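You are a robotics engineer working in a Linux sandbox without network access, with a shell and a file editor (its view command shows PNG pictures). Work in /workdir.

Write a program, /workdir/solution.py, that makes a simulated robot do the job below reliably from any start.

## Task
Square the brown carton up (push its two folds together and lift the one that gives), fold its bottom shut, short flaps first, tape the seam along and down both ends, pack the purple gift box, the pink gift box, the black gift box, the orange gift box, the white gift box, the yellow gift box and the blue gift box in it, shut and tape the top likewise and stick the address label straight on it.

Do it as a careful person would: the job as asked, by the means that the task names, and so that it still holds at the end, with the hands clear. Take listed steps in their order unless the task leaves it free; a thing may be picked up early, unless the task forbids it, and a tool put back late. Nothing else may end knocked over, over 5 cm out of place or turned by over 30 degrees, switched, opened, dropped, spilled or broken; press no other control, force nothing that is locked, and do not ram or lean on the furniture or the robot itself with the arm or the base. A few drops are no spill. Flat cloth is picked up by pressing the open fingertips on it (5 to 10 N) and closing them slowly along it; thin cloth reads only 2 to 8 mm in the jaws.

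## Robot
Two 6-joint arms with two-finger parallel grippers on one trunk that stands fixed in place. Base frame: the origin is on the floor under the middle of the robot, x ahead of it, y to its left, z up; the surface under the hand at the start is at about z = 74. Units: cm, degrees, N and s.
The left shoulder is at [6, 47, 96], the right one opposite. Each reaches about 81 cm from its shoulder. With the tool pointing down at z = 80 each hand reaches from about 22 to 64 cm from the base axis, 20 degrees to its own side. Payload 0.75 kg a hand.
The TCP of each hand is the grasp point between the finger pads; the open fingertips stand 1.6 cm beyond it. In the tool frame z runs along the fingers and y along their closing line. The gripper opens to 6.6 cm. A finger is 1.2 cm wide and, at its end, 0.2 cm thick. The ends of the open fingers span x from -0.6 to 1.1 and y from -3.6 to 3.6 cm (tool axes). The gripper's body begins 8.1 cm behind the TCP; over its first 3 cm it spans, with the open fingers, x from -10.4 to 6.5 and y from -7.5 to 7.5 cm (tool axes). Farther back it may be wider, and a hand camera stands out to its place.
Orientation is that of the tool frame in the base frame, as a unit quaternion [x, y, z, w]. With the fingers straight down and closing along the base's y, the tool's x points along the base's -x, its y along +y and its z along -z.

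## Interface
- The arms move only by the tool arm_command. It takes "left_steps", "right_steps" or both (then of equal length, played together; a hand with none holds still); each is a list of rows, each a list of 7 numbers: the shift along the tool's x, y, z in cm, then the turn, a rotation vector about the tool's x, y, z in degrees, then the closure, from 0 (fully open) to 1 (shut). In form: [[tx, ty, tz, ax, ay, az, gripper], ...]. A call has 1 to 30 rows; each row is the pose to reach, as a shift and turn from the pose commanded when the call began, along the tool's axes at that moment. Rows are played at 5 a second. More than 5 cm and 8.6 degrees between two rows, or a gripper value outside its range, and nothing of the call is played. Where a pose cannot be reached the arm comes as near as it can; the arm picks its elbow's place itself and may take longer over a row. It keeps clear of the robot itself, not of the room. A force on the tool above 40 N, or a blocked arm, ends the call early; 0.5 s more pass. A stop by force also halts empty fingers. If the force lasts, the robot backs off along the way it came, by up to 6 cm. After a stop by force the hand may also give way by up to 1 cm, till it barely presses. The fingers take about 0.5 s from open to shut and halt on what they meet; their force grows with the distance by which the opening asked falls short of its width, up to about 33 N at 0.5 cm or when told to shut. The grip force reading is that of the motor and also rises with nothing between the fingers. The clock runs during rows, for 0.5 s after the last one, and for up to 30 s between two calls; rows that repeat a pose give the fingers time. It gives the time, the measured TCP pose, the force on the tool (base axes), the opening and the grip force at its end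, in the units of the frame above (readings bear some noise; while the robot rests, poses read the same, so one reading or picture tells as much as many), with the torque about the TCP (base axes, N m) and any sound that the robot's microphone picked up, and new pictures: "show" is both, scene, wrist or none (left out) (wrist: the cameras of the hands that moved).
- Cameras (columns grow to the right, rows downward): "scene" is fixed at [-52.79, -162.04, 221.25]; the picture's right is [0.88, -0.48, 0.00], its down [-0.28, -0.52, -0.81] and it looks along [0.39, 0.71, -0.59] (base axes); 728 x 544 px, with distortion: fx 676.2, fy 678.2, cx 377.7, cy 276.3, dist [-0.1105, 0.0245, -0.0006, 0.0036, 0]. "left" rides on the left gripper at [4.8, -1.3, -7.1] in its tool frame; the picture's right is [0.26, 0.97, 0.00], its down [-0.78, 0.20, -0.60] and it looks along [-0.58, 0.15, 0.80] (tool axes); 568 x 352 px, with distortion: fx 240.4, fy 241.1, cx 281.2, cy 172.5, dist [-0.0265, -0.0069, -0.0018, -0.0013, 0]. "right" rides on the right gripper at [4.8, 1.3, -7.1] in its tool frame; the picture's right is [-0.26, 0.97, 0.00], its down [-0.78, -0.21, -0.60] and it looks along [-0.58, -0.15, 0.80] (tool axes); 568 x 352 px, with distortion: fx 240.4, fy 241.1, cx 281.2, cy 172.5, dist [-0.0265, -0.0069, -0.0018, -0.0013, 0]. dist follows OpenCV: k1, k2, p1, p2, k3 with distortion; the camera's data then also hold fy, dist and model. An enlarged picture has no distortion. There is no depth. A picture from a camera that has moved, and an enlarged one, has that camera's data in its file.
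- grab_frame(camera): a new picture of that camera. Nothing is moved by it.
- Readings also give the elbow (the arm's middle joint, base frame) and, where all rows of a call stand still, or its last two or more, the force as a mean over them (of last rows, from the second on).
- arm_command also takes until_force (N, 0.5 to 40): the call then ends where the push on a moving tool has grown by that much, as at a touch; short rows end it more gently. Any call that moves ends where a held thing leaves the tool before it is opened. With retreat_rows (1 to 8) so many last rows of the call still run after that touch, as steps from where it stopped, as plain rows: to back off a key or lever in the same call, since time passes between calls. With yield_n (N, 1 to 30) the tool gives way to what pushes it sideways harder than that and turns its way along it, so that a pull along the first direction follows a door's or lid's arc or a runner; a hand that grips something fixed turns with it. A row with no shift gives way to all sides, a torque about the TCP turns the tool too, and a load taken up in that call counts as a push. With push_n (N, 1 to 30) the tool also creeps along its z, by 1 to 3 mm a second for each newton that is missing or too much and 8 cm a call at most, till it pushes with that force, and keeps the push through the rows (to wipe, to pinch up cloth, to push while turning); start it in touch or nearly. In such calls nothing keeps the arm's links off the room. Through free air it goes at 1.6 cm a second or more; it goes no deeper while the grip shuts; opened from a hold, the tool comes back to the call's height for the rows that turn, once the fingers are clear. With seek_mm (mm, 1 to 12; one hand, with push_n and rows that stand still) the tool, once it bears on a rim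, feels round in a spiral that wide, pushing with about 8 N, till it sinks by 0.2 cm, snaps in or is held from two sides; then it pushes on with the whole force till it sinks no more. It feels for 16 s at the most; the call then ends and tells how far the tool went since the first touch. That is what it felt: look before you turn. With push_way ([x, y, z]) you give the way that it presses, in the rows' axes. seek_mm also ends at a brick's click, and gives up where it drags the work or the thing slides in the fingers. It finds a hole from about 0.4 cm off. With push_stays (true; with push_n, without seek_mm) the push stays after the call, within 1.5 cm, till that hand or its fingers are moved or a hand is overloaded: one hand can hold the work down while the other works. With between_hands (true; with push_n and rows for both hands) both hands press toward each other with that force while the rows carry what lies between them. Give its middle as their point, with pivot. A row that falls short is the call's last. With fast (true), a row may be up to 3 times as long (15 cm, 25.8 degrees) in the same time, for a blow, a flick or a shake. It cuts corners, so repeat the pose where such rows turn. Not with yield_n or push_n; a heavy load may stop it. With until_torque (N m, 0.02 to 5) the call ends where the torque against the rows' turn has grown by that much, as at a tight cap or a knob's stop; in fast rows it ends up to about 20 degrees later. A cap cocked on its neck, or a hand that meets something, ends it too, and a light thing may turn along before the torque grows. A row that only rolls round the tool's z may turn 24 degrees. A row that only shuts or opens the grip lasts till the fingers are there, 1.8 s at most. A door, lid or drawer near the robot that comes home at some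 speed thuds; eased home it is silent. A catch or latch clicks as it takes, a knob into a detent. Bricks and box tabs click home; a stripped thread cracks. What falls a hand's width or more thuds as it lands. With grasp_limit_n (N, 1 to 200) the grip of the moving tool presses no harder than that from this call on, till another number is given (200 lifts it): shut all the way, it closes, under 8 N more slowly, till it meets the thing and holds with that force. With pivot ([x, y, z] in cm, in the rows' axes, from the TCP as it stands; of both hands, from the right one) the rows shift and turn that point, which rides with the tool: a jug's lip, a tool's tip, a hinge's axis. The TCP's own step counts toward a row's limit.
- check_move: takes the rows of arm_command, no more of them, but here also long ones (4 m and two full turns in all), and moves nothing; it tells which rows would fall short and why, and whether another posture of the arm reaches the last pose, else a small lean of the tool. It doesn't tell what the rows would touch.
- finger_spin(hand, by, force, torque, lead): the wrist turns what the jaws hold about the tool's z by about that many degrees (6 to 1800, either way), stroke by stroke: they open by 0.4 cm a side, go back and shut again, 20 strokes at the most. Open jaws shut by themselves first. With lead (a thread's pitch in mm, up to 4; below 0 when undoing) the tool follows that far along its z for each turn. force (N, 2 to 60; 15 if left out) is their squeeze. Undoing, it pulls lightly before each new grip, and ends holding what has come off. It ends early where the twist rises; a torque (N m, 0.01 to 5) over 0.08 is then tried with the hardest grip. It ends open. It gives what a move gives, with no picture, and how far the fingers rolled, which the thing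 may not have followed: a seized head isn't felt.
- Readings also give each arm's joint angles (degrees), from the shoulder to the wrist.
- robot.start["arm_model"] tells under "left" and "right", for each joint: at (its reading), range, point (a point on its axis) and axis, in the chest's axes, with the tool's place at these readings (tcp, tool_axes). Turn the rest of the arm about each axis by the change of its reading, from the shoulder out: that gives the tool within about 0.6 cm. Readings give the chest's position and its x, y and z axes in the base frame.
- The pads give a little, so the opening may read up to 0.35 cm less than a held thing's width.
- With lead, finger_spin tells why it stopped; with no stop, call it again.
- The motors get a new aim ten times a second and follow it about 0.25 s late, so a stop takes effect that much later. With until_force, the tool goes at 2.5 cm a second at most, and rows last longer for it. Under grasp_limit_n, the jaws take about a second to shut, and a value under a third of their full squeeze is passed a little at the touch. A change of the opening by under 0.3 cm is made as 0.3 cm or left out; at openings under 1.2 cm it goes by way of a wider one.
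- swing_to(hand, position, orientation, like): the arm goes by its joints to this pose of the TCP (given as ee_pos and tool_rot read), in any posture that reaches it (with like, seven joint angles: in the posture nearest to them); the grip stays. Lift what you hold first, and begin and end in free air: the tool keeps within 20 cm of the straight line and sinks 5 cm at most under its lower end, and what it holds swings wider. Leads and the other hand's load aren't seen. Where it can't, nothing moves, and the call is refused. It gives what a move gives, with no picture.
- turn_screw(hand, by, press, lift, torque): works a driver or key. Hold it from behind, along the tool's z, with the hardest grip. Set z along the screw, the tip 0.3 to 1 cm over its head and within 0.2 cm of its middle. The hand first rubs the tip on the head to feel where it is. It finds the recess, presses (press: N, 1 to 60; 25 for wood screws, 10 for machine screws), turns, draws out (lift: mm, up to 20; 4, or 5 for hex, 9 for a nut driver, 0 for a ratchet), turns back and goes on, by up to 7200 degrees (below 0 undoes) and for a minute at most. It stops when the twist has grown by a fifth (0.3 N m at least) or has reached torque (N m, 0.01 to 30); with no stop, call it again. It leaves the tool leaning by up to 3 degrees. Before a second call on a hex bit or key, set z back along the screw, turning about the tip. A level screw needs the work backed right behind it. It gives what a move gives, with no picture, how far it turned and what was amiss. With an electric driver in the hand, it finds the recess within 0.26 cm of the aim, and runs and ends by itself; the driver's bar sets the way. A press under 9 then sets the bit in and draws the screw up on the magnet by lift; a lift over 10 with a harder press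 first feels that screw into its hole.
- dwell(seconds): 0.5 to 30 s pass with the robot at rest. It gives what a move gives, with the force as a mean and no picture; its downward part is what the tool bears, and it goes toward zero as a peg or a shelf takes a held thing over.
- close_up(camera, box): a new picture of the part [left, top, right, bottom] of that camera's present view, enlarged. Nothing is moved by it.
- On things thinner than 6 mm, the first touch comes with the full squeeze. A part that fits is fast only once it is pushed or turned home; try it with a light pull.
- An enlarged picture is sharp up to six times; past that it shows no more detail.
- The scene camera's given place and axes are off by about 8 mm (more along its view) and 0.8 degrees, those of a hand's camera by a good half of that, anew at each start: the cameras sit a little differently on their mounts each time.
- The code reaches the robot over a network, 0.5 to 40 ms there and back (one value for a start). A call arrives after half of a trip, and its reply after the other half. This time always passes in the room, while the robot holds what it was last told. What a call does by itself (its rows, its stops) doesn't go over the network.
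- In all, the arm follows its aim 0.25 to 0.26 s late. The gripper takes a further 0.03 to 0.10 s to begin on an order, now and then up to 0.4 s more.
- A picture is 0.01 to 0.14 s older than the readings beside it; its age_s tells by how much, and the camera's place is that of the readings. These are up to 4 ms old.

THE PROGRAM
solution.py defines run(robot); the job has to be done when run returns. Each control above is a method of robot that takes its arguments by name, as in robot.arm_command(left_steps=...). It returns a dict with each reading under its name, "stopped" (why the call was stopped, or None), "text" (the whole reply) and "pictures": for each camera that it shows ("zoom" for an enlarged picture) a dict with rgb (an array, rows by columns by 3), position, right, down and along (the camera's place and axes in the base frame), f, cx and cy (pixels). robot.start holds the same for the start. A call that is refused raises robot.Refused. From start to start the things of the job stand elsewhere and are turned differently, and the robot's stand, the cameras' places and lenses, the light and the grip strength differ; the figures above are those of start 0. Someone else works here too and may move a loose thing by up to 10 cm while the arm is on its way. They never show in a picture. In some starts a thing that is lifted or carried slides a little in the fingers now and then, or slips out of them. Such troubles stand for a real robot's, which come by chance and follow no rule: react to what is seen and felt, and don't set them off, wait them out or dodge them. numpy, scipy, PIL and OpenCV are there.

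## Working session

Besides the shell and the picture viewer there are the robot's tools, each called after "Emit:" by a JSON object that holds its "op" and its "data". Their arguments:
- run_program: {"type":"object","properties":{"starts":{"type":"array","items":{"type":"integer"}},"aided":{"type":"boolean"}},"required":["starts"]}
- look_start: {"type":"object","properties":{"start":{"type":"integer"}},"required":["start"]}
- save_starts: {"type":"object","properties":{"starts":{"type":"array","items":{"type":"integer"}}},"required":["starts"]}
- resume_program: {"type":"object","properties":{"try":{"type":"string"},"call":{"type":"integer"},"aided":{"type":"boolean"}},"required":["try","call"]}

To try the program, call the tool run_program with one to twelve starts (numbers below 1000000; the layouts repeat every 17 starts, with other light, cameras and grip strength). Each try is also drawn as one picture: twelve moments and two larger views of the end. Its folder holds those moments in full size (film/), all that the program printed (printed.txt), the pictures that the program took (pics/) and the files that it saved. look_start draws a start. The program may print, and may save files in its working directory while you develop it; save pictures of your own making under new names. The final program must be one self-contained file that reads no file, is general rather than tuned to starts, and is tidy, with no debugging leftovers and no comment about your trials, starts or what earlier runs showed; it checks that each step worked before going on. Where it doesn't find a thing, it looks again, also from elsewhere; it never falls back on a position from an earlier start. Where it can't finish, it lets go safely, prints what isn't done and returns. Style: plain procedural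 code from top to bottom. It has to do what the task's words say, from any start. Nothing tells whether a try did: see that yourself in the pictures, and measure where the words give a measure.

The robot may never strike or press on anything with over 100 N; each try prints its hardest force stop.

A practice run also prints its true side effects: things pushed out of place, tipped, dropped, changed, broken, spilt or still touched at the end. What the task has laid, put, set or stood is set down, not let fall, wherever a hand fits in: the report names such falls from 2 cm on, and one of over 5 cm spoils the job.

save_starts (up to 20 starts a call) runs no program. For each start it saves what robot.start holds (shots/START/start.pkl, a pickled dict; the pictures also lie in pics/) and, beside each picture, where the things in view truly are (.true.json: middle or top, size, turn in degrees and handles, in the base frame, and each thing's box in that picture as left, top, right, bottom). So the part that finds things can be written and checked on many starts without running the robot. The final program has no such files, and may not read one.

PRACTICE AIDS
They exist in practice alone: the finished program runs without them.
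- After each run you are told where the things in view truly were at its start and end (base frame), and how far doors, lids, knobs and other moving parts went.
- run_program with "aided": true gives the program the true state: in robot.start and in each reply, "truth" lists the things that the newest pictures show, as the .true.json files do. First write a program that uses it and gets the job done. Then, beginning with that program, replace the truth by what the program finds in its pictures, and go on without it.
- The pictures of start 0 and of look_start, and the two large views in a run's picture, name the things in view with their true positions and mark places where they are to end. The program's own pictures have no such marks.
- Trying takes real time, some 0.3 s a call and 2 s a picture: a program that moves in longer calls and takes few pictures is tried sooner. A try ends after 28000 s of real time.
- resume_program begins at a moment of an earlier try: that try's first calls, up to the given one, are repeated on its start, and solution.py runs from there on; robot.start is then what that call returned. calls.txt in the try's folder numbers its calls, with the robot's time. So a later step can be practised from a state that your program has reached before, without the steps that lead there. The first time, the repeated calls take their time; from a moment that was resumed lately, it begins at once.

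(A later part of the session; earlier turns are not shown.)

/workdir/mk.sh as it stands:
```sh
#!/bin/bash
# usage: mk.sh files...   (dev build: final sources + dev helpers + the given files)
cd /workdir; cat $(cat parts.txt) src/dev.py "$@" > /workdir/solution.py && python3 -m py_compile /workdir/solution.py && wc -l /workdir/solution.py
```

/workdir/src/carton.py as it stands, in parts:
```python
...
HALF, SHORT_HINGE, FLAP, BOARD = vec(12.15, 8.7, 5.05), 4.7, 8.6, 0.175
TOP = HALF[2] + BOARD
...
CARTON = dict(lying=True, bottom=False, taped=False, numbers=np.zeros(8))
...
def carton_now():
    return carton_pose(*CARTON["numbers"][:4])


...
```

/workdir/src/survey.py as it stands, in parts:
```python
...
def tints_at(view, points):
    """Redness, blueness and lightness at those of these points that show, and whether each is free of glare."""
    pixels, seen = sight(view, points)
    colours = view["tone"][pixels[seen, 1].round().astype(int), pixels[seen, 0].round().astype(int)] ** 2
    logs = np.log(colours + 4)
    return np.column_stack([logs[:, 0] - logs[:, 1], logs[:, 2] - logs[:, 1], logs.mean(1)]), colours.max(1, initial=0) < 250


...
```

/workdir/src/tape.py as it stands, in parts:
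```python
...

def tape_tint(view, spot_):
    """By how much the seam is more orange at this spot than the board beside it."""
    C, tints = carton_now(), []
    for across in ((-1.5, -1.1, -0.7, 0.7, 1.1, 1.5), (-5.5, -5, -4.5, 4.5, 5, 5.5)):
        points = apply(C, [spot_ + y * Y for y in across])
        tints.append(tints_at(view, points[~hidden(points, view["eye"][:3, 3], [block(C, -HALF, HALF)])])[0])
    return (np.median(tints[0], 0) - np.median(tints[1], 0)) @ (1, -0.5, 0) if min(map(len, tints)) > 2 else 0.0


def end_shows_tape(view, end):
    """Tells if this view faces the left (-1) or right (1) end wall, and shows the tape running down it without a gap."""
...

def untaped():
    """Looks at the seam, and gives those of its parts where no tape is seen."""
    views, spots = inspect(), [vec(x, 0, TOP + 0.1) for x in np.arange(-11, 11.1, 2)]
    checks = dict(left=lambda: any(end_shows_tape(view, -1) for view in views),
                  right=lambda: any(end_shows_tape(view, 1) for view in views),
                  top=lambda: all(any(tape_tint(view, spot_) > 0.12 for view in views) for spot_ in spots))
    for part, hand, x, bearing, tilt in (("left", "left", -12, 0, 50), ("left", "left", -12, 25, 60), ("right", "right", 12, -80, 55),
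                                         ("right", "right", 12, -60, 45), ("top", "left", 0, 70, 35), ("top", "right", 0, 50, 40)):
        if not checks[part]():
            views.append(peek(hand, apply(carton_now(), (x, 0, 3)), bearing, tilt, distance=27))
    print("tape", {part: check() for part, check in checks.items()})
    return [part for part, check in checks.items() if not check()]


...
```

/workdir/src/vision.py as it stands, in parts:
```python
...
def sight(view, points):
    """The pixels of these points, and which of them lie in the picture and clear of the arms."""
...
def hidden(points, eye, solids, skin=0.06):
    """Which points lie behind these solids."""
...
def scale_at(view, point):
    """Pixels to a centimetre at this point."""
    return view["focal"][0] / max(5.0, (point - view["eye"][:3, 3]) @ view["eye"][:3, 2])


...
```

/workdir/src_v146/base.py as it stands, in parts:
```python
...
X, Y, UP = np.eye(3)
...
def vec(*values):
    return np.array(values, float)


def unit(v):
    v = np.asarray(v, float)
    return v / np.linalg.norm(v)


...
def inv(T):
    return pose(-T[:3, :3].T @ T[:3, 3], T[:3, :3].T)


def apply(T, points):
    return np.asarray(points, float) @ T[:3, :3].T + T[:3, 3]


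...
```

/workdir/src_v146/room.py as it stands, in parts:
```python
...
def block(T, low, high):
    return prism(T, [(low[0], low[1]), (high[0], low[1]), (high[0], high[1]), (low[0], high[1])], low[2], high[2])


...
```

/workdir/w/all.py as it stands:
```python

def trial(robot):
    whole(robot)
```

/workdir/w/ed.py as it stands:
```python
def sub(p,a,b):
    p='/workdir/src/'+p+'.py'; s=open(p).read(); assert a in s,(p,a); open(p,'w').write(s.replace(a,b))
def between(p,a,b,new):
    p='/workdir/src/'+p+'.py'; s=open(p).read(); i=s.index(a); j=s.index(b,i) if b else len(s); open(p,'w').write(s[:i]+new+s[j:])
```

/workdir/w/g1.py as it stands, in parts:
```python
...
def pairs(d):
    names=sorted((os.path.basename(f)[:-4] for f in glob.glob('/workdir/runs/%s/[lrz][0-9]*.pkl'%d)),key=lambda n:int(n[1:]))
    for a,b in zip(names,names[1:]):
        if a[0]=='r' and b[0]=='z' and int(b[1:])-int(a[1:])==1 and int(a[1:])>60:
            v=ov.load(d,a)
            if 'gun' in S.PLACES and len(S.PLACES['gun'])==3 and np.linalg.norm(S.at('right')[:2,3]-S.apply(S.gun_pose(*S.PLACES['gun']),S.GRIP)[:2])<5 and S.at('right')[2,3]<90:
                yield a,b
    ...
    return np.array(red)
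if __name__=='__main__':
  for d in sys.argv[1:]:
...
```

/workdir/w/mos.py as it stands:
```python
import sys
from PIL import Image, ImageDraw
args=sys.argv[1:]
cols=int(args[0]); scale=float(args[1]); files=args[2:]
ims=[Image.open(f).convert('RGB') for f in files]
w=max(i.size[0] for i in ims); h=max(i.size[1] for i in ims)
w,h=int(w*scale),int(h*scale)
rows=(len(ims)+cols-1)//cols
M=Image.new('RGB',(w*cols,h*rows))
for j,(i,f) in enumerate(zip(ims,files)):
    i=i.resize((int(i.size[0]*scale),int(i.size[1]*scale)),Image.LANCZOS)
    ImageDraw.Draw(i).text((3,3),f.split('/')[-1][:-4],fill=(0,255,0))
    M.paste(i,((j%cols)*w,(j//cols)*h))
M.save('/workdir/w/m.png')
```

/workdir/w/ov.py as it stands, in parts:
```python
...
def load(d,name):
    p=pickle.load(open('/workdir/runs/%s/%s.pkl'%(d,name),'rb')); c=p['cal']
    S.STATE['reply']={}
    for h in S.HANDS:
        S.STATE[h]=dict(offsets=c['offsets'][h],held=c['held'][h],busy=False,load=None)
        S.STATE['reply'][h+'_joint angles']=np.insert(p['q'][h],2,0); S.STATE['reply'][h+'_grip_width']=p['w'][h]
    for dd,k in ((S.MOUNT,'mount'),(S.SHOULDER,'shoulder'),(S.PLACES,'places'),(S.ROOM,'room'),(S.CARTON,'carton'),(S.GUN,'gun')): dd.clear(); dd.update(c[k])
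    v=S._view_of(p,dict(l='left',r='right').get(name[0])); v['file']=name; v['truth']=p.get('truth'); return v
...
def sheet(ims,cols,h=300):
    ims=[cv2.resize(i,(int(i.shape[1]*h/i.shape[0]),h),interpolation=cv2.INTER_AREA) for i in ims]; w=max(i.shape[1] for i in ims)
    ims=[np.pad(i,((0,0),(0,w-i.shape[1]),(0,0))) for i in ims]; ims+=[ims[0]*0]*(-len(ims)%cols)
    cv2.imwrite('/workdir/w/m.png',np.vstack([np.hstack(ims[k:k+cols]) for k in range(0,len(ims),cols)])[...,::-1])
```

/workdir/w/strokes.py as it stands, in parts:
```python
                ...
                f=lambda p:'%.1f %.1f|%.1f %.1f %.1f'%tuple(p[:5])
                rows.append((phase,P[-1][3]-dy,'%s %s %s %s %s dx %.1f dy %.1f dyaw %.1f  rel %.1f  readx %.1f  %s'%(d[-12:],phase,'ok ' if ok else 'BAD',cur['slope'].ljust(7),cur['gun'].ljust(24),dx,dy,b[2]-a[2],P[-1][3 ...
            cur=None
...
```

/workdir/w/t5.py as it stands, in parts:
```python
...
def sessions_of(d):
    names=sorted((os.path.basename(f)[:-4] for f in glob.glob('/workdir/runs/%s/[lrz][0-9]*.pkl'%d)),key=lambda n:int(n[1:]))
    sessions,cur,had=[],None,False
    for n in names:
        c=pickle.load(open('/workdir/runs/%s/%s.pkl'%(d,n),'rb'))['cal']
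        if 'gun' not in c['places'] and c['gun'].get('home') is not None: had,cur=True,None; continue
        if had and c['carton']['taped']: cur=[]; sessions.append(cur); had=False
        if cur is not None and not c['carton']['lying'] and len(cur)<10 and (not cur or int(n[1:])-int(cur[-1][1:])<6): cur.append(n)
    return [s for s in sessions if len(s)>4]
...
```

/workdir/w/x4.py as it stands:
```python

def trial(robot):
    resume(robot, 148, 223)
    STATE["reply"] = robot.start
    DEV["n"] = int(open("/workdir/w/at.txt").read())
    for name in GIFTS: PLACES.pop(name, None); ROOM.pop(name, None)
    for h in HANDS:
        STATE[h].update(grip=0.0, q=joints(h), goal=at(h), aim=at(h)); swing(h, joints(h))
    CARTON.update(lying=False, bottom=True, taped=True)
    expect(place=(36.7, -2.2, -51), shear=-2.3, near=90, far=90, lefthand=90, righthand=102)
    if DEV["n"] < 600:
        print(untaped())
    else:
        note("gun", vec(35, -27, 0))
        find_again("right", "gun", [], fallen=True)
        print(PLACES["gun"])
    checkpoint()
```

View /workdir/w/m.png

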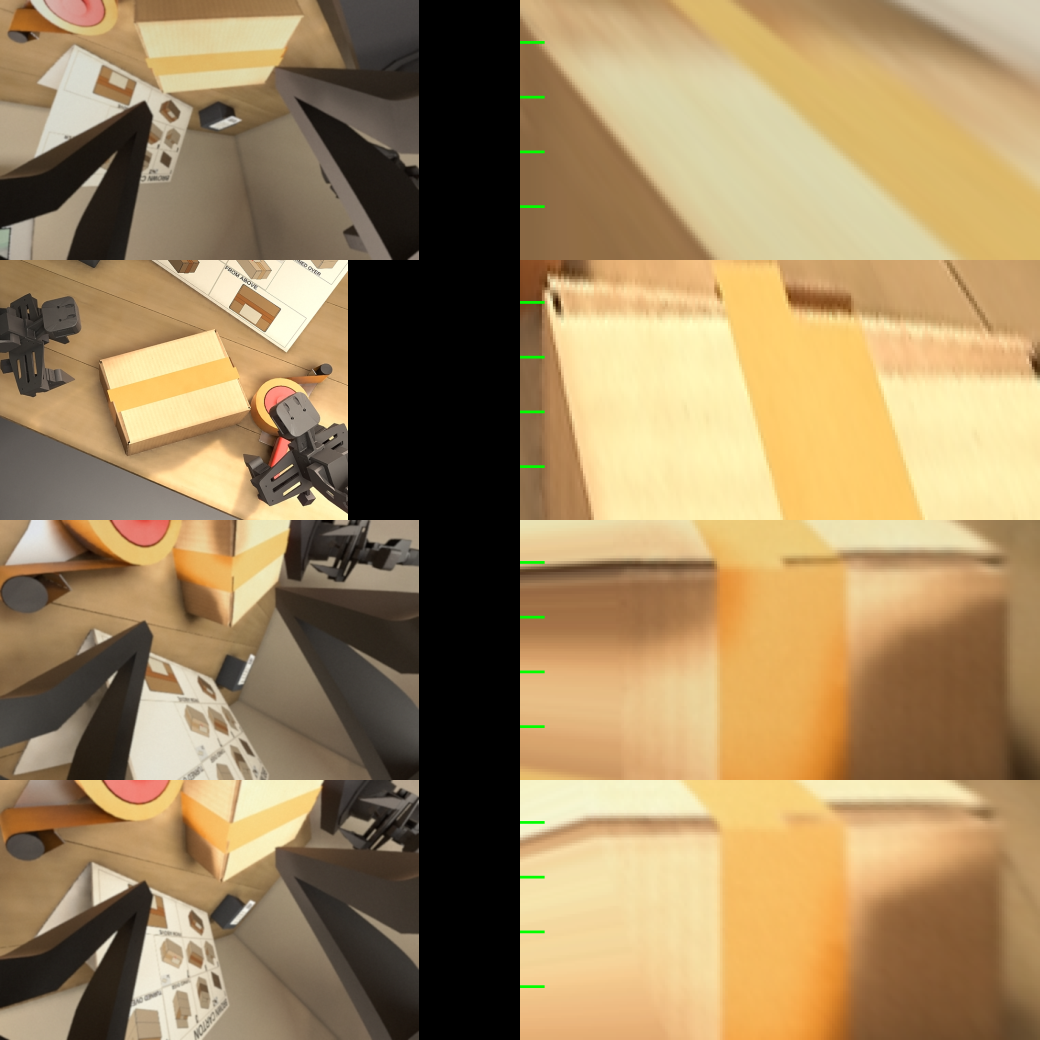

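```bash
cd /workdir; ls runs | awk -F_ '$1>=128' | tr '\n' ' '; echo; sed -n 1,80p src/vision.py; cat src/carton.py
```

```text
128_start209 129_start209 130_start209 131_start209 132_start209 133_start209 134_start208 135_start300 135_start301 135_start302 135_start303 135_start304 135_start305 135_start306 135_start307 135_start308 135_start309 136_start301 137_start308 138_start310 138_start311 138_start312 138_start313 138_start314 138_start315 138_start316 138_start317 138_start318 138_start319 139_start319 140_start312 140_start319 140_start320 140_start321 140_start322 140_start323 140_start324 140_start325 140_start326 140_start327 141_start330 141_start331 141_start332 141_start333 141_start334 141_start335 141_start336 141_start337 141_start338 141_start339 142_start337 143_start337 144_start337 145_start334 146_start334 147_start400 147_start401 147_start402 147_start403 147_start404 147_start405 147_start406 147_start407 147_start408 147_start409 148_start407 149_start407 


# ---------------------------------------------------------------- pictures and solids

MOUNT = {}


def view_of(picture, hand=None):
    """A picture with its camera, and how far off the arms are in each part of it."""
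    view = dict(rgb=picture["rgb"], tone=np.sqrt(cv2.GaussianBlur(picture["rgb"].astype(np.float32), (0, 0), 0.7)), hand=hand,
                given=pose(picture["position"], np.column_stack([picture["right"], picture["down"], picture["along"]])),
                focal=vec(picture["f"], picture.get("fy", picture["f"])), centre=vec(picture["cx"], picture["cy"]),
                dist=np.asarray(picture.get("dist", np.zeros(5)), float), motors=hand and motor_angles(hand))
    view["eye"] = eye_of(view)
    balls = np.vstack([arm_balls(side, joints(side)) for side in HANDS])
    centres, grid = balls[:, :3] - view["eye"][:3, 3], np.indices(view["rgb"][::4, ::4].shape[:2])[::-1]
    ranges = np.linalg.norm(centres, axis=1)
    ahead = rays(view, grid.reshape(2, -1).T * 4 + 1.5) @ centres.T
    hit = (ahead > 0) & (ranges ** 2 - ahead ** 2 < balls[:, 3] ** 2) & (ranges > balls[:, 3] + 2.5)
    view["arms"] = np.where(hit, ahead, 999).min(1).reshape(grid.shape[1:])
    return view


def eye_of(view):
    """Where the camera of this view truly was, as far as is known."""
    hand = view["hand"]
    if hand is None:
        return MOUNT["scene"] @ view["given"]
    return arm_frames(hand, view["motors"] + STATE[hand]["offsets"])[2] @ MOUNT[hand]


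def mount_cameras():
    MOUNT["scene"] = np.eye(4)
    for hand in HANDS:
        s = SIDE[hand]
        MOUNT[hand] = pose((4.8, -1.3 * s, -7.1), tool_axes((-0.576, 0.153 * s, 0.803), (-0.776, 0.205 * s, -0.596)))


def project(view, points):
    local = apply(inv(view["eye"]), np.atleast_2d(points))
    x, y = np.clip(local[:, :2] / np.maximum(local[:, 2:], 0.1), -1.7, 1.7).T
    k1, k2, p1, p2, k3 = view["dist"]
    r2 = x * x + y * y
    gain = 1 + r2 * (k1 + r2 * (k2 + r2 * k3))
    bent = np.column_stack([x * gain + 2 * p1 * x * y + p2 * (r2 + 2 * x * x), y * gain + p1 * (r2 + 2 * y * y) + 2 * p2 * x * y])
    return bent * view["focal"] + view["centre"]


def rays(view, pixels):
    matrix = np.array([[view["focal"][0], 0, view["centre"][0]], [0, view["focal"][1], view["centre"][1]], [0, 0, 1]])
    flat = cv2.undistortPoints(np.asarray(pixels, float).reshape(-1, 1, 2), matrix, view["dist"])[:, 0]
    lines = np.column_stack([flat, np.ones(len(flat))]) @ view["eye"][:3, :3].T
    return lines / np.linalg.norm(lines, axis=1)[:, None]


def sight(view, points):
    """The pixels of these points, and which of them lie in the picture and clear of the arms."""
    pixels, offsets = project(view, points), np.atleast_2d(points) - view["eye"][:3, 3]
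    size = vec(*view["rgb"].shape[1::-1])
    inside = (pixels > 3).all(1) & (pixels < size - 4).all(1) & (offsets @ view["eye"][:3, 2] > 1)
    pixels = pixels * inside[:, None]
    return pixels, inside & (np.linalg.norm(offsets, axis=1) < view["arms"][pixels[:, 1].astype(int) // 4, pixels[:, 0].astype(int) // 4])


def sample(image, pixels):
    grid = pixels.reshape(-1, pixels.shape[-2], 2).astype(np.float32)
    values = cv2.remap(image, grid[..., 0], grid[..., 1], cv2.INTER_LINEAR, borderMode=cv2.BORDER_REPLICATE)
    return values.reshape(pixels.shape[:-1] + image.shape[2:])


def faces_of(solid):
    """Outward normals and offsets: the sides, then the lower and the upper face."""
    low, high = solid
    cap = np.cross(low[1] - low[0], low[2] - low[1])
    normals = np.vstack([np.cross(np.roll(low, -1, 0) - low, high - low), -cap, cap])
    normals /= np.linalg.norm(normals, axis=1)[:, None]
    return normals, (normals * np.vstack([low, low[0], high[0]])).sum(1)


def hidden(points, eye, solids, skin=0.06):


# ---------------------------------------------------------------- the opened carton

# Its frame: x along the seam, toward the right arm; z toward the flaps that are being worked on.
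HALF, SHORT_HINGE, FLAP, BOARD = vec(12.15, 8.7, 5.05), 4.7, 8.6, 0.175
TOP = HALF[2] + BOARD
FLAPS = dict(near=Y, far=-Y, lefthand=X, righthand=-X)
SHELL = ("walls", *FLAPS)
CARTON = dict(lying=True, bottom=False, taped=False, numbers=np.zeros(8))


def upright_pose(x, y, yaw):
    return flat_pose(x, y, yaw, TABLE + HALF[2] + (BOARD if CARTON["bottom"] else FLAP))


def carton_pose(x, y, yaw, shear=0.0):
    """The middle of the carton. Lying, it is placed by the wall that it lies on."""
    if CARTON["lying"]:
        return flat_pose(x, y, yaw) @ pose(rot_y(shear) @ UP * HALF[1] + BOARD * UP, rot_x(90))
    return upright_pose(x, y, yaw)


def carton_now():
    return carton_pose(*CARTON["numbers"][:4])


def in_carton(place, margin=0.0):
    """Tells if the carton stands on its bottom and this place lies within its walls."""
    inside = np.abs(apply(inv(carton_now()), (*place[:2], TABLE))[:2]) < HALF[:2] + margin
    return CARTON["bottom"] and not CARTON["lying"] and inside.all()


def hinge_of(flap, shear=0.0):
    """The frame of a flap's crease in the carton's frame, with y inward; and half its length."""
    inward, skew = FLAPS[flap], rot_z(-shear)
    if inward[1]:
        return pose(-skew @ inward * HALF[1] + HALF[2] * UP, tool_axes(UP, inward)), HALF[0]
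    return pose(-inward * HALF[0] + SHORT_HINGE * UP, tool_axes(UP, skew @ inward)), HALF[1]


def carton_parts(x, y, yaw, shear, *angles):
    C, parts = carton_pose(x, y, yaw, shear), dict(walls=[])
    for flap, angle in zip(FLAPS, angles):
        H, half = hinge_of(flap, shear)
        parts[flap] = [block(C @ H @ pose((0, 0, 0), rot_x(-angle)), (0.25 - half, -BOARD, 0), (half - 0.25, BOARD, FLAP))]
        parts["walls"].append(block(C @ H, (-half, -BOARD, -2 * H[2, 3] - FLAP * (not CARTON["bottom"])), (half, BOARD, 0)))
    if CARTON["bottom"]:
        parts["walls"].append(block(C, -HALF - (0, 0, BOARD), HALF * (1, 1, -1) + (0, 0, 3 * BOARD)))
    return parts


def carton_solids(*numbers):
    return sum(carton_parts(*numbers).values(), [])


def index_of(name):
    return 3 + ("shear", *FLAPS).index(name)


def expect(**changes):
    """Notes what has been done to the carton: its place (x, y, yaw), its shear or the angles of its flaps."""
    numbers = CARTON["numbers"].copy()
    for name, value in changes.items():
        numbers[slice(3) if name == "place" else index_of(name)] = value
    CARTON["numbers"] = numbers
    ROOM.update(carton_parts(*numbers))


def angle_of(flap):
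    return CARTON["numbers"][index_of(flap)]


def fit_carton(views, reach, unsure):
    """The carton's numbers as the views show them, and the share of its edges that are met. `unsure` gives ranges of angles."""
    numbers, others = CARTON["numbers"], lying_about() + [block(carton_now(), (-13, -2.4, TOP), (13, 2.4, TOP + 0.2))] * CARTON["taped"]
    turns = np.linspace(-3, 3, 7) * reach ** 0.8 if reach < 10 else np.linspace(-42, 42, 15)
    numbers = search(views, carton_solids, varied(numbers, 2, turns), reach, max(0.6, reach / 9), others)[0]
    for name, (low, high) in unsure.items():
        index = index_of(name)
        guesses = varied(numbers, index, np.arange(low, high + 1, 4) - numbers[index])
        numbers = search(views, carton_solids, guesses, 1.0 * (name == "shear"), 0.5, others)[0]
    return fit_edges(views, lambda x: carton_solids(*x), numbers, (1, 1, 3, 4, 6, 6, 6, 6), (7, 5, 3, 2), others=others)[::2]


def inspect(reach=3.0, instead=(), **unsure):
    """Looks at the carton with all cameras and notes how it stands: about as expected, or else in one of the other states."""
    states, fits = [dict(CARTON), *instead], []
    for bearing, tilt, further in ((0, 35, reach), (50, 30, 12.0), (-50, 30, 20.0)):
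        middle = carton_now()[:3, 3] + 3 * UP
        views = [peek(hand, middle, bearing, tilt, distance=36) for hand in HANDS] + [zoom(middle, 22 + further)]
        for state in states:
            CARTON.update(state)
            fits.append((*fit_carton(views, further, unsure), state))
        numbers, share, state = max(fits, key=lambda fit: fit[1])
        print("inspect", numbers.round(1), [round(fit[1], 2) for fit in fits])
        CARTON.update(dict(state, numbers=numbers) if share > 0.38 else states[0])
        expect()
        if share > 0.5:
            break
    if share <= 0.38:
        raise Trouble("the carton is not as it should be")
    return views


def glance(view, **unsure):
    """Notes how the carton has shifted, from this view and the scene camera's. Gives both."""
    views = [view, zoom(carton_now()[:3, 3], 26)]
    for reach in (3.0, 12.0):
        numbers, share = fit_carton(views, reach, unsure)
        print("glance", numbers.round(1), round(share, 2))
        if share > 0.35:
            expect(place=numbers[:3], **{name: numbers[index_of(name)] for name in unsure})
            return views
    return inspect(**unsure)
```

```bash
cd /workdir; nproc; cat > w/endset.py <<'EOF'
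"""endset.py : gathers the end-wall views after each taping -> w/endset.pkl"""
import sys,glob,os,pickle,numpy as np,cv2
from multiprocessing import Pool
sys.path.insert(0,'/workdir/w'); import ov; from ov import S
def one(d):
    names=sorted((os.path.basename(f)[:-4] for f in glob.glob('/workdir/runs/%s/[lrz][0-9]*.pkl'%d)),key=lambda n:int(n[1:]))
    sessions,cur,had=[],None,d.startswith('149')
    for n in names:
        c=pickle.load(open('/workdir/runs/%s/%s.pkl'%(d,n),'rb'))['cal']
        if 'gun' not in c['places'] and c['gun'].get('home') is not None: had,cur=True,None; continue
        if had and c['carton']['taped']: cur=[]; sessions.append(cur); had=False
        if cur is not None and not c['carton']['lying'] and len(cur)<12 and (not cur or int(n[1:])-int(cur[-1][1:])<6): cur.append(n)
    out=[]
    for ses in sessions:
        if len(ses)<6: continue
        ov.load(d,ses[5]); carton=dict(S.CARTON); vs=[ov.load(d,n) for n in ses[2:]]
        S.CARTON.update(carton); C=S.carton_now()
        for s in (-1,1):
            edge=S.vec(s*(S.HALF[0]+S.BOARD),0,S.TOP); keep=[]
            for v in vs:
                f=s*S.unit(S.apply(S.inv(C),v['eye'][:3,3])-edge)[0]
                if f<0.42: continue
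                yy,zz=np.meshgrid(np.arange(-8.5,8.55,0.1),np.arange(1.0,-8,-0.1))
                P=S.apply(C,np.stack([np.full(yy.shape,edge[0]),yy,S.TOP+zz],-1).reshape(-1,3))
                px,seen=S.sight(v,P)
                if seen.mean()<0.1: continue
                tone=v['tone'][px[:,1].round().astype(int),px[:,0].round().astype(int)]**2
                keep.append(dict(file=v['file'],facing=f,rgb=tone.reshape(*yy.shape,3),seen=seen.reshape(yy.shape),old=S.end_shows_tape(v,s),scale=S.scale_at(v,P.mean(0))))
            out.append(dict(run=d,first=ses[0],end=s,views=keep,bottom=carton['bottom']))
    return out
ds=[os.path.basename(d) for d in sorted(glob.glob('/workdir/runs/1[2-4][0-9]_start*')) if int(os.path.basename(d)[:3])>=120]
def safe(d):
    try: return one(d)
    except Exception as e: print(d,repr(e)[:80]); return []
with Pool(4) as p: out=sum(p.map(safe,ds,1),[])
pickle.dump(out,open('/workdir/w/endset.pkl','wb')); print(len(out),sum(len(o['views']) for o in out),sum(any(v['old'] for v in o['views']) for o in out))
EOF
time python3 w/endset.py
```

```text
2
120_start16 KeyError('cal')
120_start5 KeyError('cal')
120_start111 KeyError('cal')
120_start6 KeyError('cal')
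120_start13 KeyError('cal')
260 287 211
real	0m25.649s
user	0m42.829s
sys	0m4.726s
```

```bash
cd /workdir; cat > w/endeval.py <<'EOF'
import pickle,numpy as np,cv2,sys
sys.path.insert(0,'/workdir/w'); import ov
np.set_printoptions(precision=2,suppress=True,linewidth=220)
D=pickle.load(open('/workdir/w/endset.pkl','rb'))
col=lambda y:int(round((y+8.5)*10)); row=lambda z:int(round((z+1)*10))
def feats(c):
    L=np.log(c+4); return (L[...,0]-L[...,1])-0.5*(L[...,2]-L[...,1]), L[...,0]
def new(v,k=20):
    s,r=feats(v['rgb']); ok=v['seen']
    rows=[row(z) for z in np.arange(0.8,5.05,0.1)]
    bc=[col(y) for y in (-6.5,-5.5,-5,-4.5,4.5,5,5.5,6.5)]; sc=[col(y) for y in (-1.5,-1.1,-0.7,0.7,1.1,1.5)]
    m=ok[np.ix_(rows,bc)]; bs,br=s[np.ix_(rows,bc)][m],r[np.ix_(rows,bc)][m]
    if len(bs)<40: return np.zeros(len(rows))
    out=[]
    for i in rows:
        mm=ok[i,sc]
        if mm.sum()<3: out.append(0); continue
        near=np.argsort(np.abs(br-np.median(r[i,sc][mm])))[:k]
        out.append(np.median(s[i,sc][mm])-np.median(bs[near]))
    return np.array(out)
def old(v):
    s,r=feats(v['rgb']); ok=v['seen']; out=[]
    bc=[col(y) for y in (-5.5,-5,-4.5,4.5,5,5.5)]; sc=[col(y) for y in (-1.5,-1.1,-0.7,0.7,1.1,1.5)]
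    for i in [row(z) for z in np.arange(0.8,5.05,0.1)]:
        out.append(np.median(s[i,sc][ok[i,sc]])-np.median(s[i,bc][ok[i,bc]]) if min(ok[i,sc].sum(),ok[i,bc].sum())>2 else 0)
    return np.array(out)
def tile(o,v,txt):
    im=(v['rgb']*v['seen'][...,None]).clip(0,255).astype(np.uint8).copy()
    for z in (0,2,4,6): cv2.line(im,(0,row(z)),(6,row(z)),(0,255,0))
    cv2.putText(im,'%s %s %s'%(o['run'].replace('_start','/'),'LR'[o['end']>0],v['file']),(2,76),0,0.36,(0,0,255),1); cv2.putText(im,txt,(2,87),0,0.36,(0,0,255),1)
    return im
if __name__=='__main__':
    ims=[];good=[]
    for o in D:
        if not o['views']: continue
        if any(v['old'] for v in o['views']):
            good.append(max((new(v).min()/max(np.median(new(v)),0.01),new(v).min(),np.median(new(v)),o['run'],v['file']) for v in o['views'] if v['old'])); continue
        for v in o['views']:
            if v['seen'][row(0.8):row(5),col(-1.5):col(1.5)].mean()<0.5: continue
            a,b=old(v),new(v); ims.append(tile(o,v,'%.2f/%.2f %.2f/%.2f'%(a.min(),np.median(a),b.min(),np.median(b))))
    print(len(ims)); good.sort(); [print('%.2f %.2f %.2f %s %s'%g) for g in good[:14]]
    print(np.percentile([g[1] for g in good],[0,2,10,50,90]),np.percentile([g[2] for g in good],[0,2,10,50,90]))
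    ov.sheet(ims,7,105)
EOF
python3 w/endeval.py
```

```text
53
0.25 0.08 0.32 146_start334 r565
0.62 0.19 0.32 140_start326 l639
0.63 0.18 0.28 140_start326 l588
0.65 0.30 0.47 135_start307 l262
0.70 0.20 0.28 141_start331 l548
0.70 0.15 0.21 138_start311 l551
0.70 0.17 0.25 123_start207 l527
0.70 0.24 0.35 141_start332 l247
0.71 0.19 0.26 140_start326 l537
0.71 0.14 0.20 138_start310 l579
0.72 0.15 0.21 135_start303 l553
0.72 0.16 0.22 140_start320 l556
0.73 0.22 0.30 138_start314 l540
0.74 0.21 0.29 123_start208 l511
[0.08 0.16 0.23 0.41 0.53] [0.19 0.21 0.29 0.45 0.55]
```

View /workdir/w/m.png

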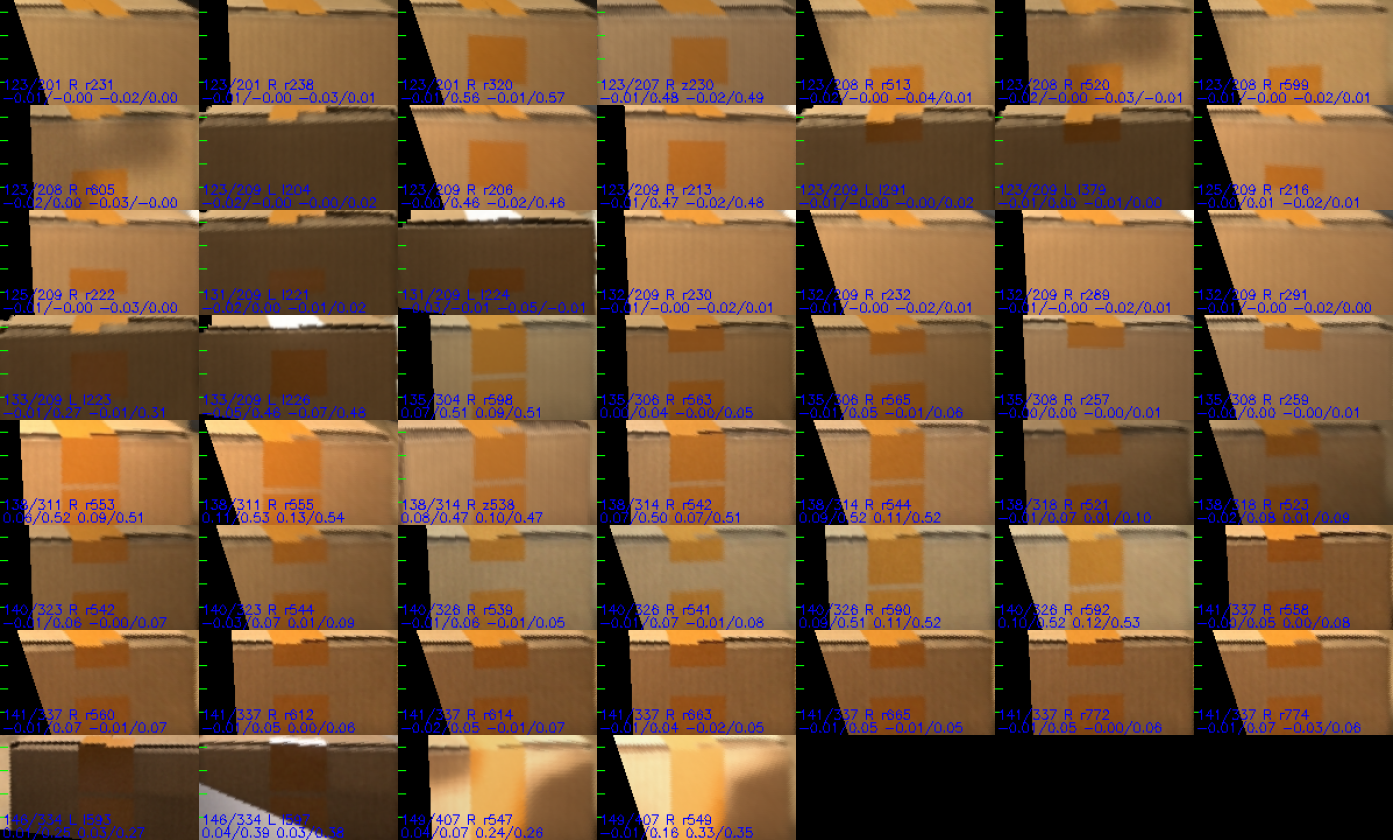

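```bash
cd /workdir; cat > w/e2.py <<'EOF'
import sys; sys.path.insert(0,'/workdir/w')
from endeval import *
ims=[]
for o in D:
    if o['run']=='146_start334':
        for v in o['views']:
            print(o['end'],v['file'],v['old'],round(v['facing'],2),'\n old',old(v)[::2],'\n new',new(v)[::2])
            w=dict(v,rgb=v['rgb']*(150/np.median(v['rgb'][20:60,...,0][v['seen'][20:60]]))); ims.append(tile(o,w,''))
ov.sheet(ims,4,180)
EOF
python3 w/e2.py; grep -n "tape {" runs/146_start334/printed.txt
```

```text
1 r565 True 0.52 
 old [0.25 0.26 0.28 0.32 0.3  0.32 0.34 0.31 0.32 0.34 0.28 0.3  0.32 0.28 0.29 0.3  0.33 0.3  0.32 0.34 0.29 0.3 ] 
 new [0.12 0.16 0.31 0.32 0.3  0.32 0.34 0.31 0.34 0.36 0.31 0.32 0.35 0.32 0.32 0.33 0.38 0.35 0.36 0.39 0.33 0.37]
-1 l593 False 0.9 
 old [0.45 0.43 0.39 0.38 0.37 0.34 0.29 0.29 0.26 0.24 0.25 0.24 0.2  0.22 0.21 0.13 0.04 0.02 0.16 0.23 0.25 0.26] 
 new [0.39 0.39 0.37 0.37 0.35 0.33 0.29 0.3  0.27 0.25 0.25 0.24 0.22 0.22 0.22 0.15 0.05 0.06 0.2  0.28 0.29 0.31]
-1 l597 False 0.97 
 old [0.36 0.39 0.4  0.43 0.4  0.41 0.42 0.42 0.43 0.41 0.41 0.38 0.36 0.36 0.31 0.15 0.04 0.1  0.26 0.33 0.54 0.57] 
 new [0.34 0.37 0.39 0.41 0.39 0.41 0.41 0.43 0.44 0.42 0.41 0.38 0.38 0.37 0.31 0.16 0.03 0.1  0.27 0.32 0.33 0.33]
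1 r599 True 0.81 
 old [0.59 0.53 0.52 0.53 0.52 0.51 0.52 0.52 0.53 0.5  0.52 0.53 0.52 0.52 0.53 0.51 0.52 0.53 0.52 0.52 0.52 0.54] 
 new [0.53 0.52 0.52 0.53 0.52 0.53 0.53 0.53 0.54 0.52 0.53 0.54 0.54 0.53 0.55 0.54 0.54 0.55 0.55 0.54 0.55 0.55]
-1 l705 True 0.91 
 old [0.46 0.46 0.42 0.41 0.38 0.36 0.34 0.36 0.34 0.32 0.31 0.28 0.29 0.29 0.3  0.28 0.28 0.27 0.29 0.3  0.29 0.27] 
 new [0.41 0.43 0.39 0.39 0.38 0.36 0.34 0.37 0.35 0.33 0.32 0.28 0.31 0.3  0.32 0.31 0.32 0.32 0.32 0.34 0.33 0.31]
1 r707 True 0.81 
 old [0.54 0.53 0.53 0.53 0.54 0.54 0.53 0.52 0.52 0.53 0.52 0.51 0.53 0.52 0.52 0.51 0.52 0.51 0.51 0.51 0.52 0.53] 
 new [0.53 0.53 0.54 0.54 0.54 0.54 0.54 0.54 0.54 0.55 0.54 0.54 0.55 0.55 0.55 0.55 0.55 0.54 0.54 0.53 0.53 0.54]
-1 l813 True 0.91 
 old [0.38 0.4  0.38 0.36 0.33 0.31 0.31 0.31 0.3  0.28 0.26 0.28 0.28 0.26 0.28 0.24 0.24 0.22 0.23 0.25 0.26 0.25] 
 new [0.36 0.39 0.36 0.34 0.35 0.33 0.34 0.32 0.33 0.31 0.29 0.32 0.31 0.29 0.3  0.28 0.29 0.28 0.3  0.32 0.31 0.3 ]
1 r815 True 0.81 
 old [0.56 0.53 0.53 0.52 0.52 0.51 0.51 0.51 0.51 0.51 0.51 0.52 0.51 0.51 0.5  0.52 0.51 0.5  0.51 0.51 0.51 0.52] 
 new [0.52 0.52 0.52 0.52 0.52 0.52 0.52 0.52 0.52 0.52 0.52 0.53 0.53 0.52 0.53 0.55 0.54 0.53 0.55 0.54 0.52 0.54]
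34:tape {'left': False, 'right': True, 'top': False}
65:tape {'left': True, 'right': True, 'top': False}
94:tape {'left': True, 'right': True, 'top': True}
```

View /workdir/w/m.png

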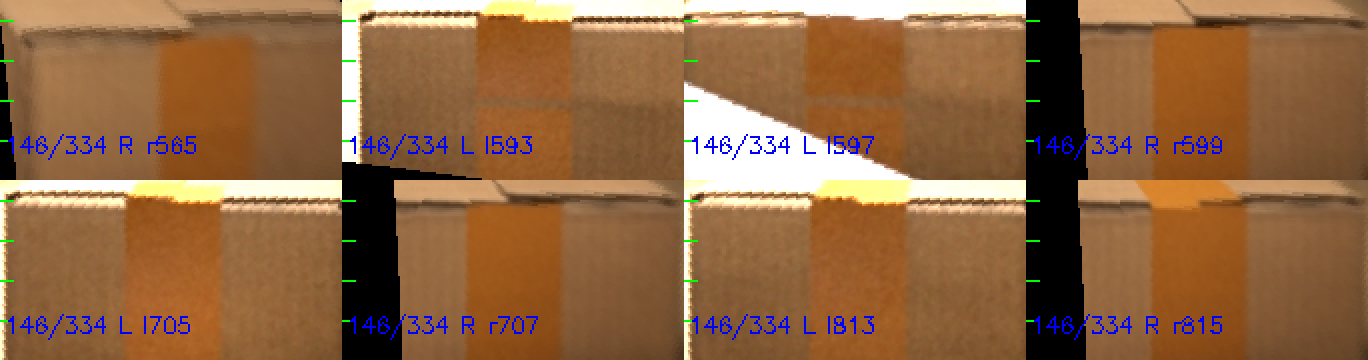

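```bash
cd /workdir; sed -n 1,12p src/base.py; cp -r src src_v147; cat > w/e3.py <<'EOF'
import sys; sys.path.insert(0,'/workdir/w'); from ed import *
between('tape','def tape_tint(view','def untaped():','''def tape_tints(view, spots):
    """By how much the seam is more orange at each of these spots than such board beside it as is lit alike."""
    def orange_and_red(spot_, across):
        points = apply(carton_now(), [spot_ + side * y * Y for y in across for side in (-1, 1)])
        return tints_at(view, points)[0] @ np.array([(1, -0.5, 0), (2 / 3, -1 / 3, 1)]).T

    def excess(orange, red):
        return orange - np.median(board[np.argsort(np.abs(board[:, 1] - red))[:6 + len(spots) // 3], 0])

    board = np.vstack([orange_and_red(spot_, (4.8, 5.4, 6.0, 6.6)) for spot_ in spots])
    seams = [orange_and_red(spot_, (0.7, 1.1, 1.5)) for spot_ in spots]
    return np.array([excess(*np.median(seam, 0)) if len(seam) > 2 and len(board) > len(spots) else 0.0 for seam in seams])


def end_shows_tape(view, end):
    """Tells if this view faces the left (-1) or right (1) end wall, and shows the tape running down it without a gap."""
    edge = vec(end * (HALF[0] + BOARD), 0, TOP)
    if end * unit(apply(inv(carton_now()), view["eye"][:3, 3]) - edge)[0] < 0.42:
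        return False
    tints = tape_tints(view, [edge - z * UP for z in np.arange(0.8, 5.05, 0.1)])
    return (tints > np.maximum(0.42 * grey_closing(tints, 13), 0.1)).all()


''')
sub('tape','top=lambda: all(any(tape_tint(view, spot_) > 0.12 for view in views) for spot_ in spots))','top=lambda: np.max([tape_tints(view, spots) for view in views], 0).min() > 0.12)')
EOF
python3 w/e3.py; grep -n "scipy" src/*.py; cat w/ed.py
```

```text
import numpy as np
import cv2
from scipy.optimize import linear_sum_assignment
from scipy.spatial.transform import Rotation

HANDS = ("left", "right")
X, Y, UP = np.eye(3)
TABLE = 74.0
UPPER_ARM, FOREARM, HAND_LENGTH, ELBOW_OFFSET = 30.6, 30.0, 20.0, 11.27
JOINT_LOW = np.array([-175.0, -104.0, 2.0, -175.0, -105.0, -175.0])
JOINT_HIGH = np.array([175.0, 70.0, 178.0, 175.0, 126.0, 175.0])
SIDE = {"left": 1.0, "right": -1.0}
src/base.py:3:from scipy.optimize import linear_sum_assignment
src/base.py:4:from scipy.spatial.transform import Rotation
def sub(p,a,b):
    p='/workdir/src/'+p+'.py'; s=open(p).read(); assert a in s,(p,a); open(p,'w').write(s.replace(a,b))
def between(p,a,b,new):
    p='/workdir/src/'+p+'.py'; s=open(p).read(); i=s.index(a); j=s.index(b,i) if b else len(s); open(p,'w').write(s[:i]+new+s[j:])
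```

```bash
cd /workdir; python3 - <<'EOF'
import sys; sys.path.insert(0,'/workdir/w'); from ed import *
sub('base','from scipy.optimize import','from scipy.ndimage import grey_closing\nfrom scipy.optimize import')
EOF
./mk.sh w/all.py w/x4.py; cat > w/tapecmp.py <<'EOF'
import sys,glob,os,pickle,numpy as np
from multiprocessing import Pool
sys.path.insert(0,'/workdir/w'); import ov; from ov import S
def old_tint(view, spot_):
    C, tints = S.carton_now(), []
    for across in ((-1.5, -1.1, -0.7, 0.7, 1.1, 1.5), (-5.5, -5, -4.5, 4.5, 5, 5.5)):
        points = S.apply(C, [spot_ + y * S.Y for y in across])
        tints.append(S.tints_at(view, points[~S.hidden(points, view["eye"][:3, 3], [S.block(C, -S.HALF, S.HALF)])])[0])
    return (np.median(tints[0], 0) - np.median(tints[1], 0)) @ (1, -0.5, 0) if min(map(len, tints)) > 2 else 0.0
def old_end(view,end):
    edge = S.vec(end * (S.HALF[0] + S.BOARD), 0, S.TOP)
    if end * S.unit(S.apply(S.inv(S.carton_now()), view["eye"][:3, 3]) - edge)[0] < 0.42: return False
    t=[old_tint(view, edge - z * S.UP) for z in np.arange(0.8, 5.05, 0.1)]
    return np.median(t) > 0.11 and min(t) > 0.42 * np.median(t)
def one(d):
    names=sorted((os.path.basename(f)[:-4] for f in glob.glob('/workdir/runs/%s/[lrz][0-9]*.pkl'%d)),key=lambda n:int(n[1:]))
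    sessions,cur,had=[],None,d.startswith('149')
    for n in names:
        c=pickle.load(open('/workdir/runs/%s/%s.pkl'%(d,n),'rb'))['cal']
        if 'gun' not in c['places'] and c['gun'].get('home') is not None: had,cur=True,None; continue
        if had and c['carton']['taped']: cur=[]; sessions.append(cur); had=False
        if cur is not None and not c['carton']['lying'] and len(cur)<12 and (not cur or int(n[1:])-int(cur[-1][1:])<6): cur.append(n)
    out=[]
    for ses in sessions:
        if len(ses)<6: continue
        ov.load(d,ses[5]); carton=dict(S.CARTON); vs=[ov.load(d,n) for n in ses[2:]]; S.CARTON.update(carton)
        spots=[S.vec(x, 0, S.TOP + 0.1) for x in np.arange(-11, 11.1, 2)]
        a=np.max([[old_tint(v,s) for s in spots] for v in vs],0); b=np.max([S.tape_tints(v,spots) for v in vs],0)
        out.append((d,ses[0],[any(old_end(v,e) for v in vs) for e in (-1,1)],[any(S.end_shows_tape(v,e) for v in vs) for e in (-1,1)],a,b))
    return out
ds=[os.path.basename(d) for d in sorted(glob.glob('/workdir/runs/1[2-4][0-9]_start*')) if int(os.path.basename(d)[:3])>=121]
with Pool(2) as p: out=sum(p.map(one,ds,1),[])
np.set_printoptions(precision=2,suppress=True,linewidth=200)
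for d,f,a,b,ta,tb in out:
    if list(map(bool,a))!=list(map(bool,b)): print('END',d,f,a,b)
    if min(ta.min(),tb.min())<0.2: print('TOP',d,f,'\n  ',ta,'\n  ',tb)
print(len(out),np.percentile([o[4].min() for o in out],[10,25,50]),np.percentile([o[5].min() for o in out],[10,25,50]))
EOF
time python3 w/tapecmp.py
```

```text
2815 /workdir/solution.pymultiprocessing.pool.RemoteTraceback: 
"""
Traceback (most recent call last):
  File "/workdir/w/tapecmp.py", line 19, in one
    c=pickle.load(open('/workdir/runs/%s/%s.pkl'%(d,n),'rb'))['cal']
      ~~~~~~~~~~~~~~~~~~~~~~~~~~~~~~~~~~~~~~~~~~~~~~~~~~~~~~~^^^^^^^
KeyError: 'cal'
"""

The above exception was the direct cause of the following exception:

Traceback (most recent call last):
  File "/workdir/w/tapecmp.py", line 32, in <module>
    with Pool(2) as p: out=sum(p.map(one,ds,1),[])
                               ~~~~~^^^^^^^^^^
KeyError: 'cal'

real	0m24.996s
user	0m45.657s
sys	0m2.500s
```

```bash
cd /workdir; sed -i "s/^with Pool(2) as p: out=sum(p.map(one,ds,1),\[\])/def safe(d):\n    try: return one(d)\n    except KeyError: return []\nwith Pool(2) as p: out=sum(p.map(safe,ds,1),[])/" w/tapecmp.py; time python3 w/tapecmp.py
```

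```text
END 146_start334 r554 [False, True] [False, False]
TOP 146_start334 r554 
   [0.   0.   0.   0.   0.   0.   0.   0.   0.   0.   0.01 0.01] 
   [0.   0.   0.   0.   0.   0.   0.   0.   0.   0.   0.01 0.01]
TOP 146_start334 r585 
   [ 0.5   0.01  0.01 -0.    0.    0.01 -0.   -0.    0.    0.01  0.    0.08] 
   [0.49 0.01 0.01 0.   0.   0.   0.   0.   0.   0.   0.   0.05]
TOP 146_start334 r697 
   [ 0.52  0.    0.02 -0.   -0.01 -0.01 -0.    0.   -0.   -0.    0.    0.17] 
   [ 0.51  0.    0.   -0.    0.    0.    0.    0.    0.    0.01  0.    0.14]
END 149_start407 l540 [True, False] [True, True]
130 [0.47 0.49 0.51] [0.47 0.49 0.52]
real	0m29.484s
user	0m53.523s
sys	0m3.155s
```

```bash
cd /workdir; echo 644 > w/at.txt; sed -n 636,660p runs/147_start407/calls.txt | cut -c1-150; tail -3 runs/147_start407/printed.txt | cut -c1-300
```

```text
636 947.4 s swing_to
637 947.4 s close_up
638 958.9 s arm_command
639 961.5 s swing_to
640 963.2 s arm_command
641 964.9 s arm_command
642 969.4 s arm_command
643 970.7 s arm_command
644 973.2 s arm_command
645 975.1 s swing_to
646 975.1 s grab_frame
647 977.3 s swing_to
648 977.3 s grab_frame
649 978.4 s swing_to
650 978.4 s grab_frame
651 979.8 s swing_to
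652 979.8 s grab_frame
653 979.8 s close_up
654 981.6 s swing_to
655 981.6 s grab_frame
656 983.8 s swing_to
657 983.8 s grab_frame
658 985.0 s swing_to
659 985.0 s grab_frame
660 986.3 s swing_to
Stopped: the tape gun is not to be found. Not done: tape its top; stick the label on.
```

Emit:
{"op": "resume_program", "data": {"try": "147_start407", "call": 644}}

```text
start 407: the program ran to its end; ended at 998 s after 26 calls; force stops 1, the hardest at 60 N; side effects: none; picture: runs/150_start407/film.png
truly, at the start (base frame, cm): brown carton middle [41.7, 14.0, 74.2], turned -99.0 degrees; purple gift box middle [33.9, 35.4, 75.9], turned 133.0 degrees; brown carton inside top [37.3, 14.7, 82.8], turned -99.0 degrees; pink gift box middle [23.8, 7.2, 75.9], turned -96.0 degrees; black gift box middle [44.5, 51.4, 75.9], turned -22.0 degrees; orange gift box middle [29.5, 48.3, 75.9], turned -25.0 degrees; white gift box middle [72.1, -32.2, 75.9], turned 28.0 degrees; yellow gift box middle [51.0, -40.5, 75.9], turned 69.0 degrees; blue gift box middle [61.6, -37.9, 75.9], turned 155.0 degrees; address label middle [62.4, 30.8, 81.5], turned -97.0 degrees; brown carton left wall middle [42.3, 17.4, 74.9], turned to 2.0 degrees (shut 90.0, open 0.0); brown carton left bottom flap middle [33.4, 18.9, 74.9], turned to 0.0 degrees (shut 90.0, open 0.0); brown carton left top flap middle [51.2, 16.0, 74.9], turned to 0.0 degrees (shut 90.0, open 0.0); label feeder middle [65.0, 30.4, 77.7], turned -97.0 degrees; brown carton back bottom flap middle [29.7, -1.2, 75.2], turned to 0.0 degrees (shut 90.0, open 0.0); brown carton front bottom flap middle [32.5, 15.5, 74.2], turned to 0.0 degrees (shut 90.0, open 0.0)
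truly, at the end (base frame, cm): brown carton middle [43.3, 3.5, 79.2], turned -52.0 degrees; address label middle [62.4, 30.8, 81.5], turned -97.0 degrees; brown carton left top flap middle [31.9, 4.1, 83.9], turned to 89.9 degrees (shut 90.0, open 0.0); brown carton left wall middle [29.1, 7.4, 79.2], turned to 87.7 degrees (shut 90.0, open 0.0); brown carton front top flap middle [39.9, 0.8, 84.3], turned to 90.2 degrees (shut 90.0, open 0.0); brown carton back top flap middle [33.5, -5.1, 84.3], turned to 90.2 degrees (shut 90.0, open 0.0); red tape gun middle [33.1, -39.9, 76.9], turned -38.0 degrees; red spring middle [31.7, -57.0, 75.0], turned -90.0 degrees; red spring middle [31.7, -62.2, 75.0], turned -20.0 degrees; label feeder middle [65.0, 30.4, 77.7], turned -97.0 degrees; tall bronze bearing middle [41.2, -57.0, 75.3], turned -90.0 degrees; brown carton right top flap middle [41.5, -8.5, 82.9], turned to 103.2 degrees (shut 90.0, open 0.0); red spring middle [31.7, -67.4, 75.0], turned 50.0 degrees; low brass bearing middle [41.2, -63.0, 74.8], turned -87.0 degrees; brown carton back wall middle [30.1, -7.8, 79.2], turned to 92.3 degrees (shut 90.0, open 0.0); dark bearing cap middle [41.2, -69.0, 74.9], turned -84.0 degrees
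truly, parts that move: brown carton left wall turns from 90 (shut) to 0 (open) degrees: 2 at the start, 2 to 87.7 on the way, 87.7 at the end; brown carton left bottom flap turns from 90 (shut) to 0 (open) degrees: 0 at the start, 0 to 0 on the way, 0 at the end; brown carton left top flap turns from 90 (shut) to 0 (open) degrees: 0 at the start, 0 to 90 on the way, 89.9 at the end; brown carton back bottom flap turns from 90 (shut) to 0 (open) degrees: 0 at the start, 0 to 90 on the way, 90 at the end; brown carton front bottom flap turns from 90 (shut) to 0 (open) degrees: 0 at the start, 0 to 0 on the way, 0 at the end; brown carton front top flap turns from 90 (shut) to 0 (open) degrees: 90.2 at the start, 90.2 to 90.2 on the way, 90.2 at the end; brown carton back top flap turns from 90 (shut) to 0 (open) degrees: 90.2 at the start, 90.2 to 90.2 on the way, 90.2 at the end; brown carton back wall turns from 90 (shut) to 0 (open) degrees: 92.3 at the start, 92.3 to 92.3 on the way, 92.3 at the end
```

```bash
cd /workdir; cut -c1-220 runs/150_start407/printed.txt; tail -28 runs/150_start407/calls.txt | cut -c1-120; ls runs/150_start407; python3 w/mos.py 4 0.55 $(ls runs/150_start407/[lrz][0-9]*.png | sort -t/ -k3.2)
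```

```text
fallen [ 33.3 -40.1 -38.3  -0.4  -0.2   0.1] 0.87/0.06 0.86/0.06 0.30/0.03 0.29/0.03
[ 33.31 -40.08 -38.35]
CHECKPOINT 670
                                                                                                                                                                                                                            
643 973.3 s arm_command
644 975.8 s arm_command
645 976.5 s swing_to
646 977.2 s swing_to
647 979.0 s swing_to
648 979.0 s grab_frame
649 981.3 s swing_to
650 981.3 s grab_frame
651 982.5 s swing_to
652 982.5 s grab_frame
653 984.1 s swing_to
654 984.1 s grab_frame
655 984.2 s close_up
656 986.2 s swing_to
657 986.2 s grab_frame
658 988.5 s swing_to
659 988.5 s grab_frame
660 989.8 s swing_to
661 989.8 s grab_frame
662 991.2 s swing_to
663 991.2 s grab_frame
664 993.2 s swing_to
665 993.2 s grab_frame
666 995.2 s swing_to
667 997.1 s swing_to
668 997.1 s grab_frame
669 998.4 s swing_to
670 998.4 s close_up
calls.txt
ck670.pkl
film
film.png
l665.pkl
l665.png
log.pkl
pics
printed.txt
r648.pkl
r648.png
r650.pkl
r650.png
r652.pkl
r652.png
r654.pkl
r654.png
r657.pkl
r657.png
r659.pkl
r659.png
r661.pkl
r661.png
r663.pkl
r663.png
r668.pkl
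r668.png
solution.py
z655.pkl
z655.png
z670.pkl
z670.png
```

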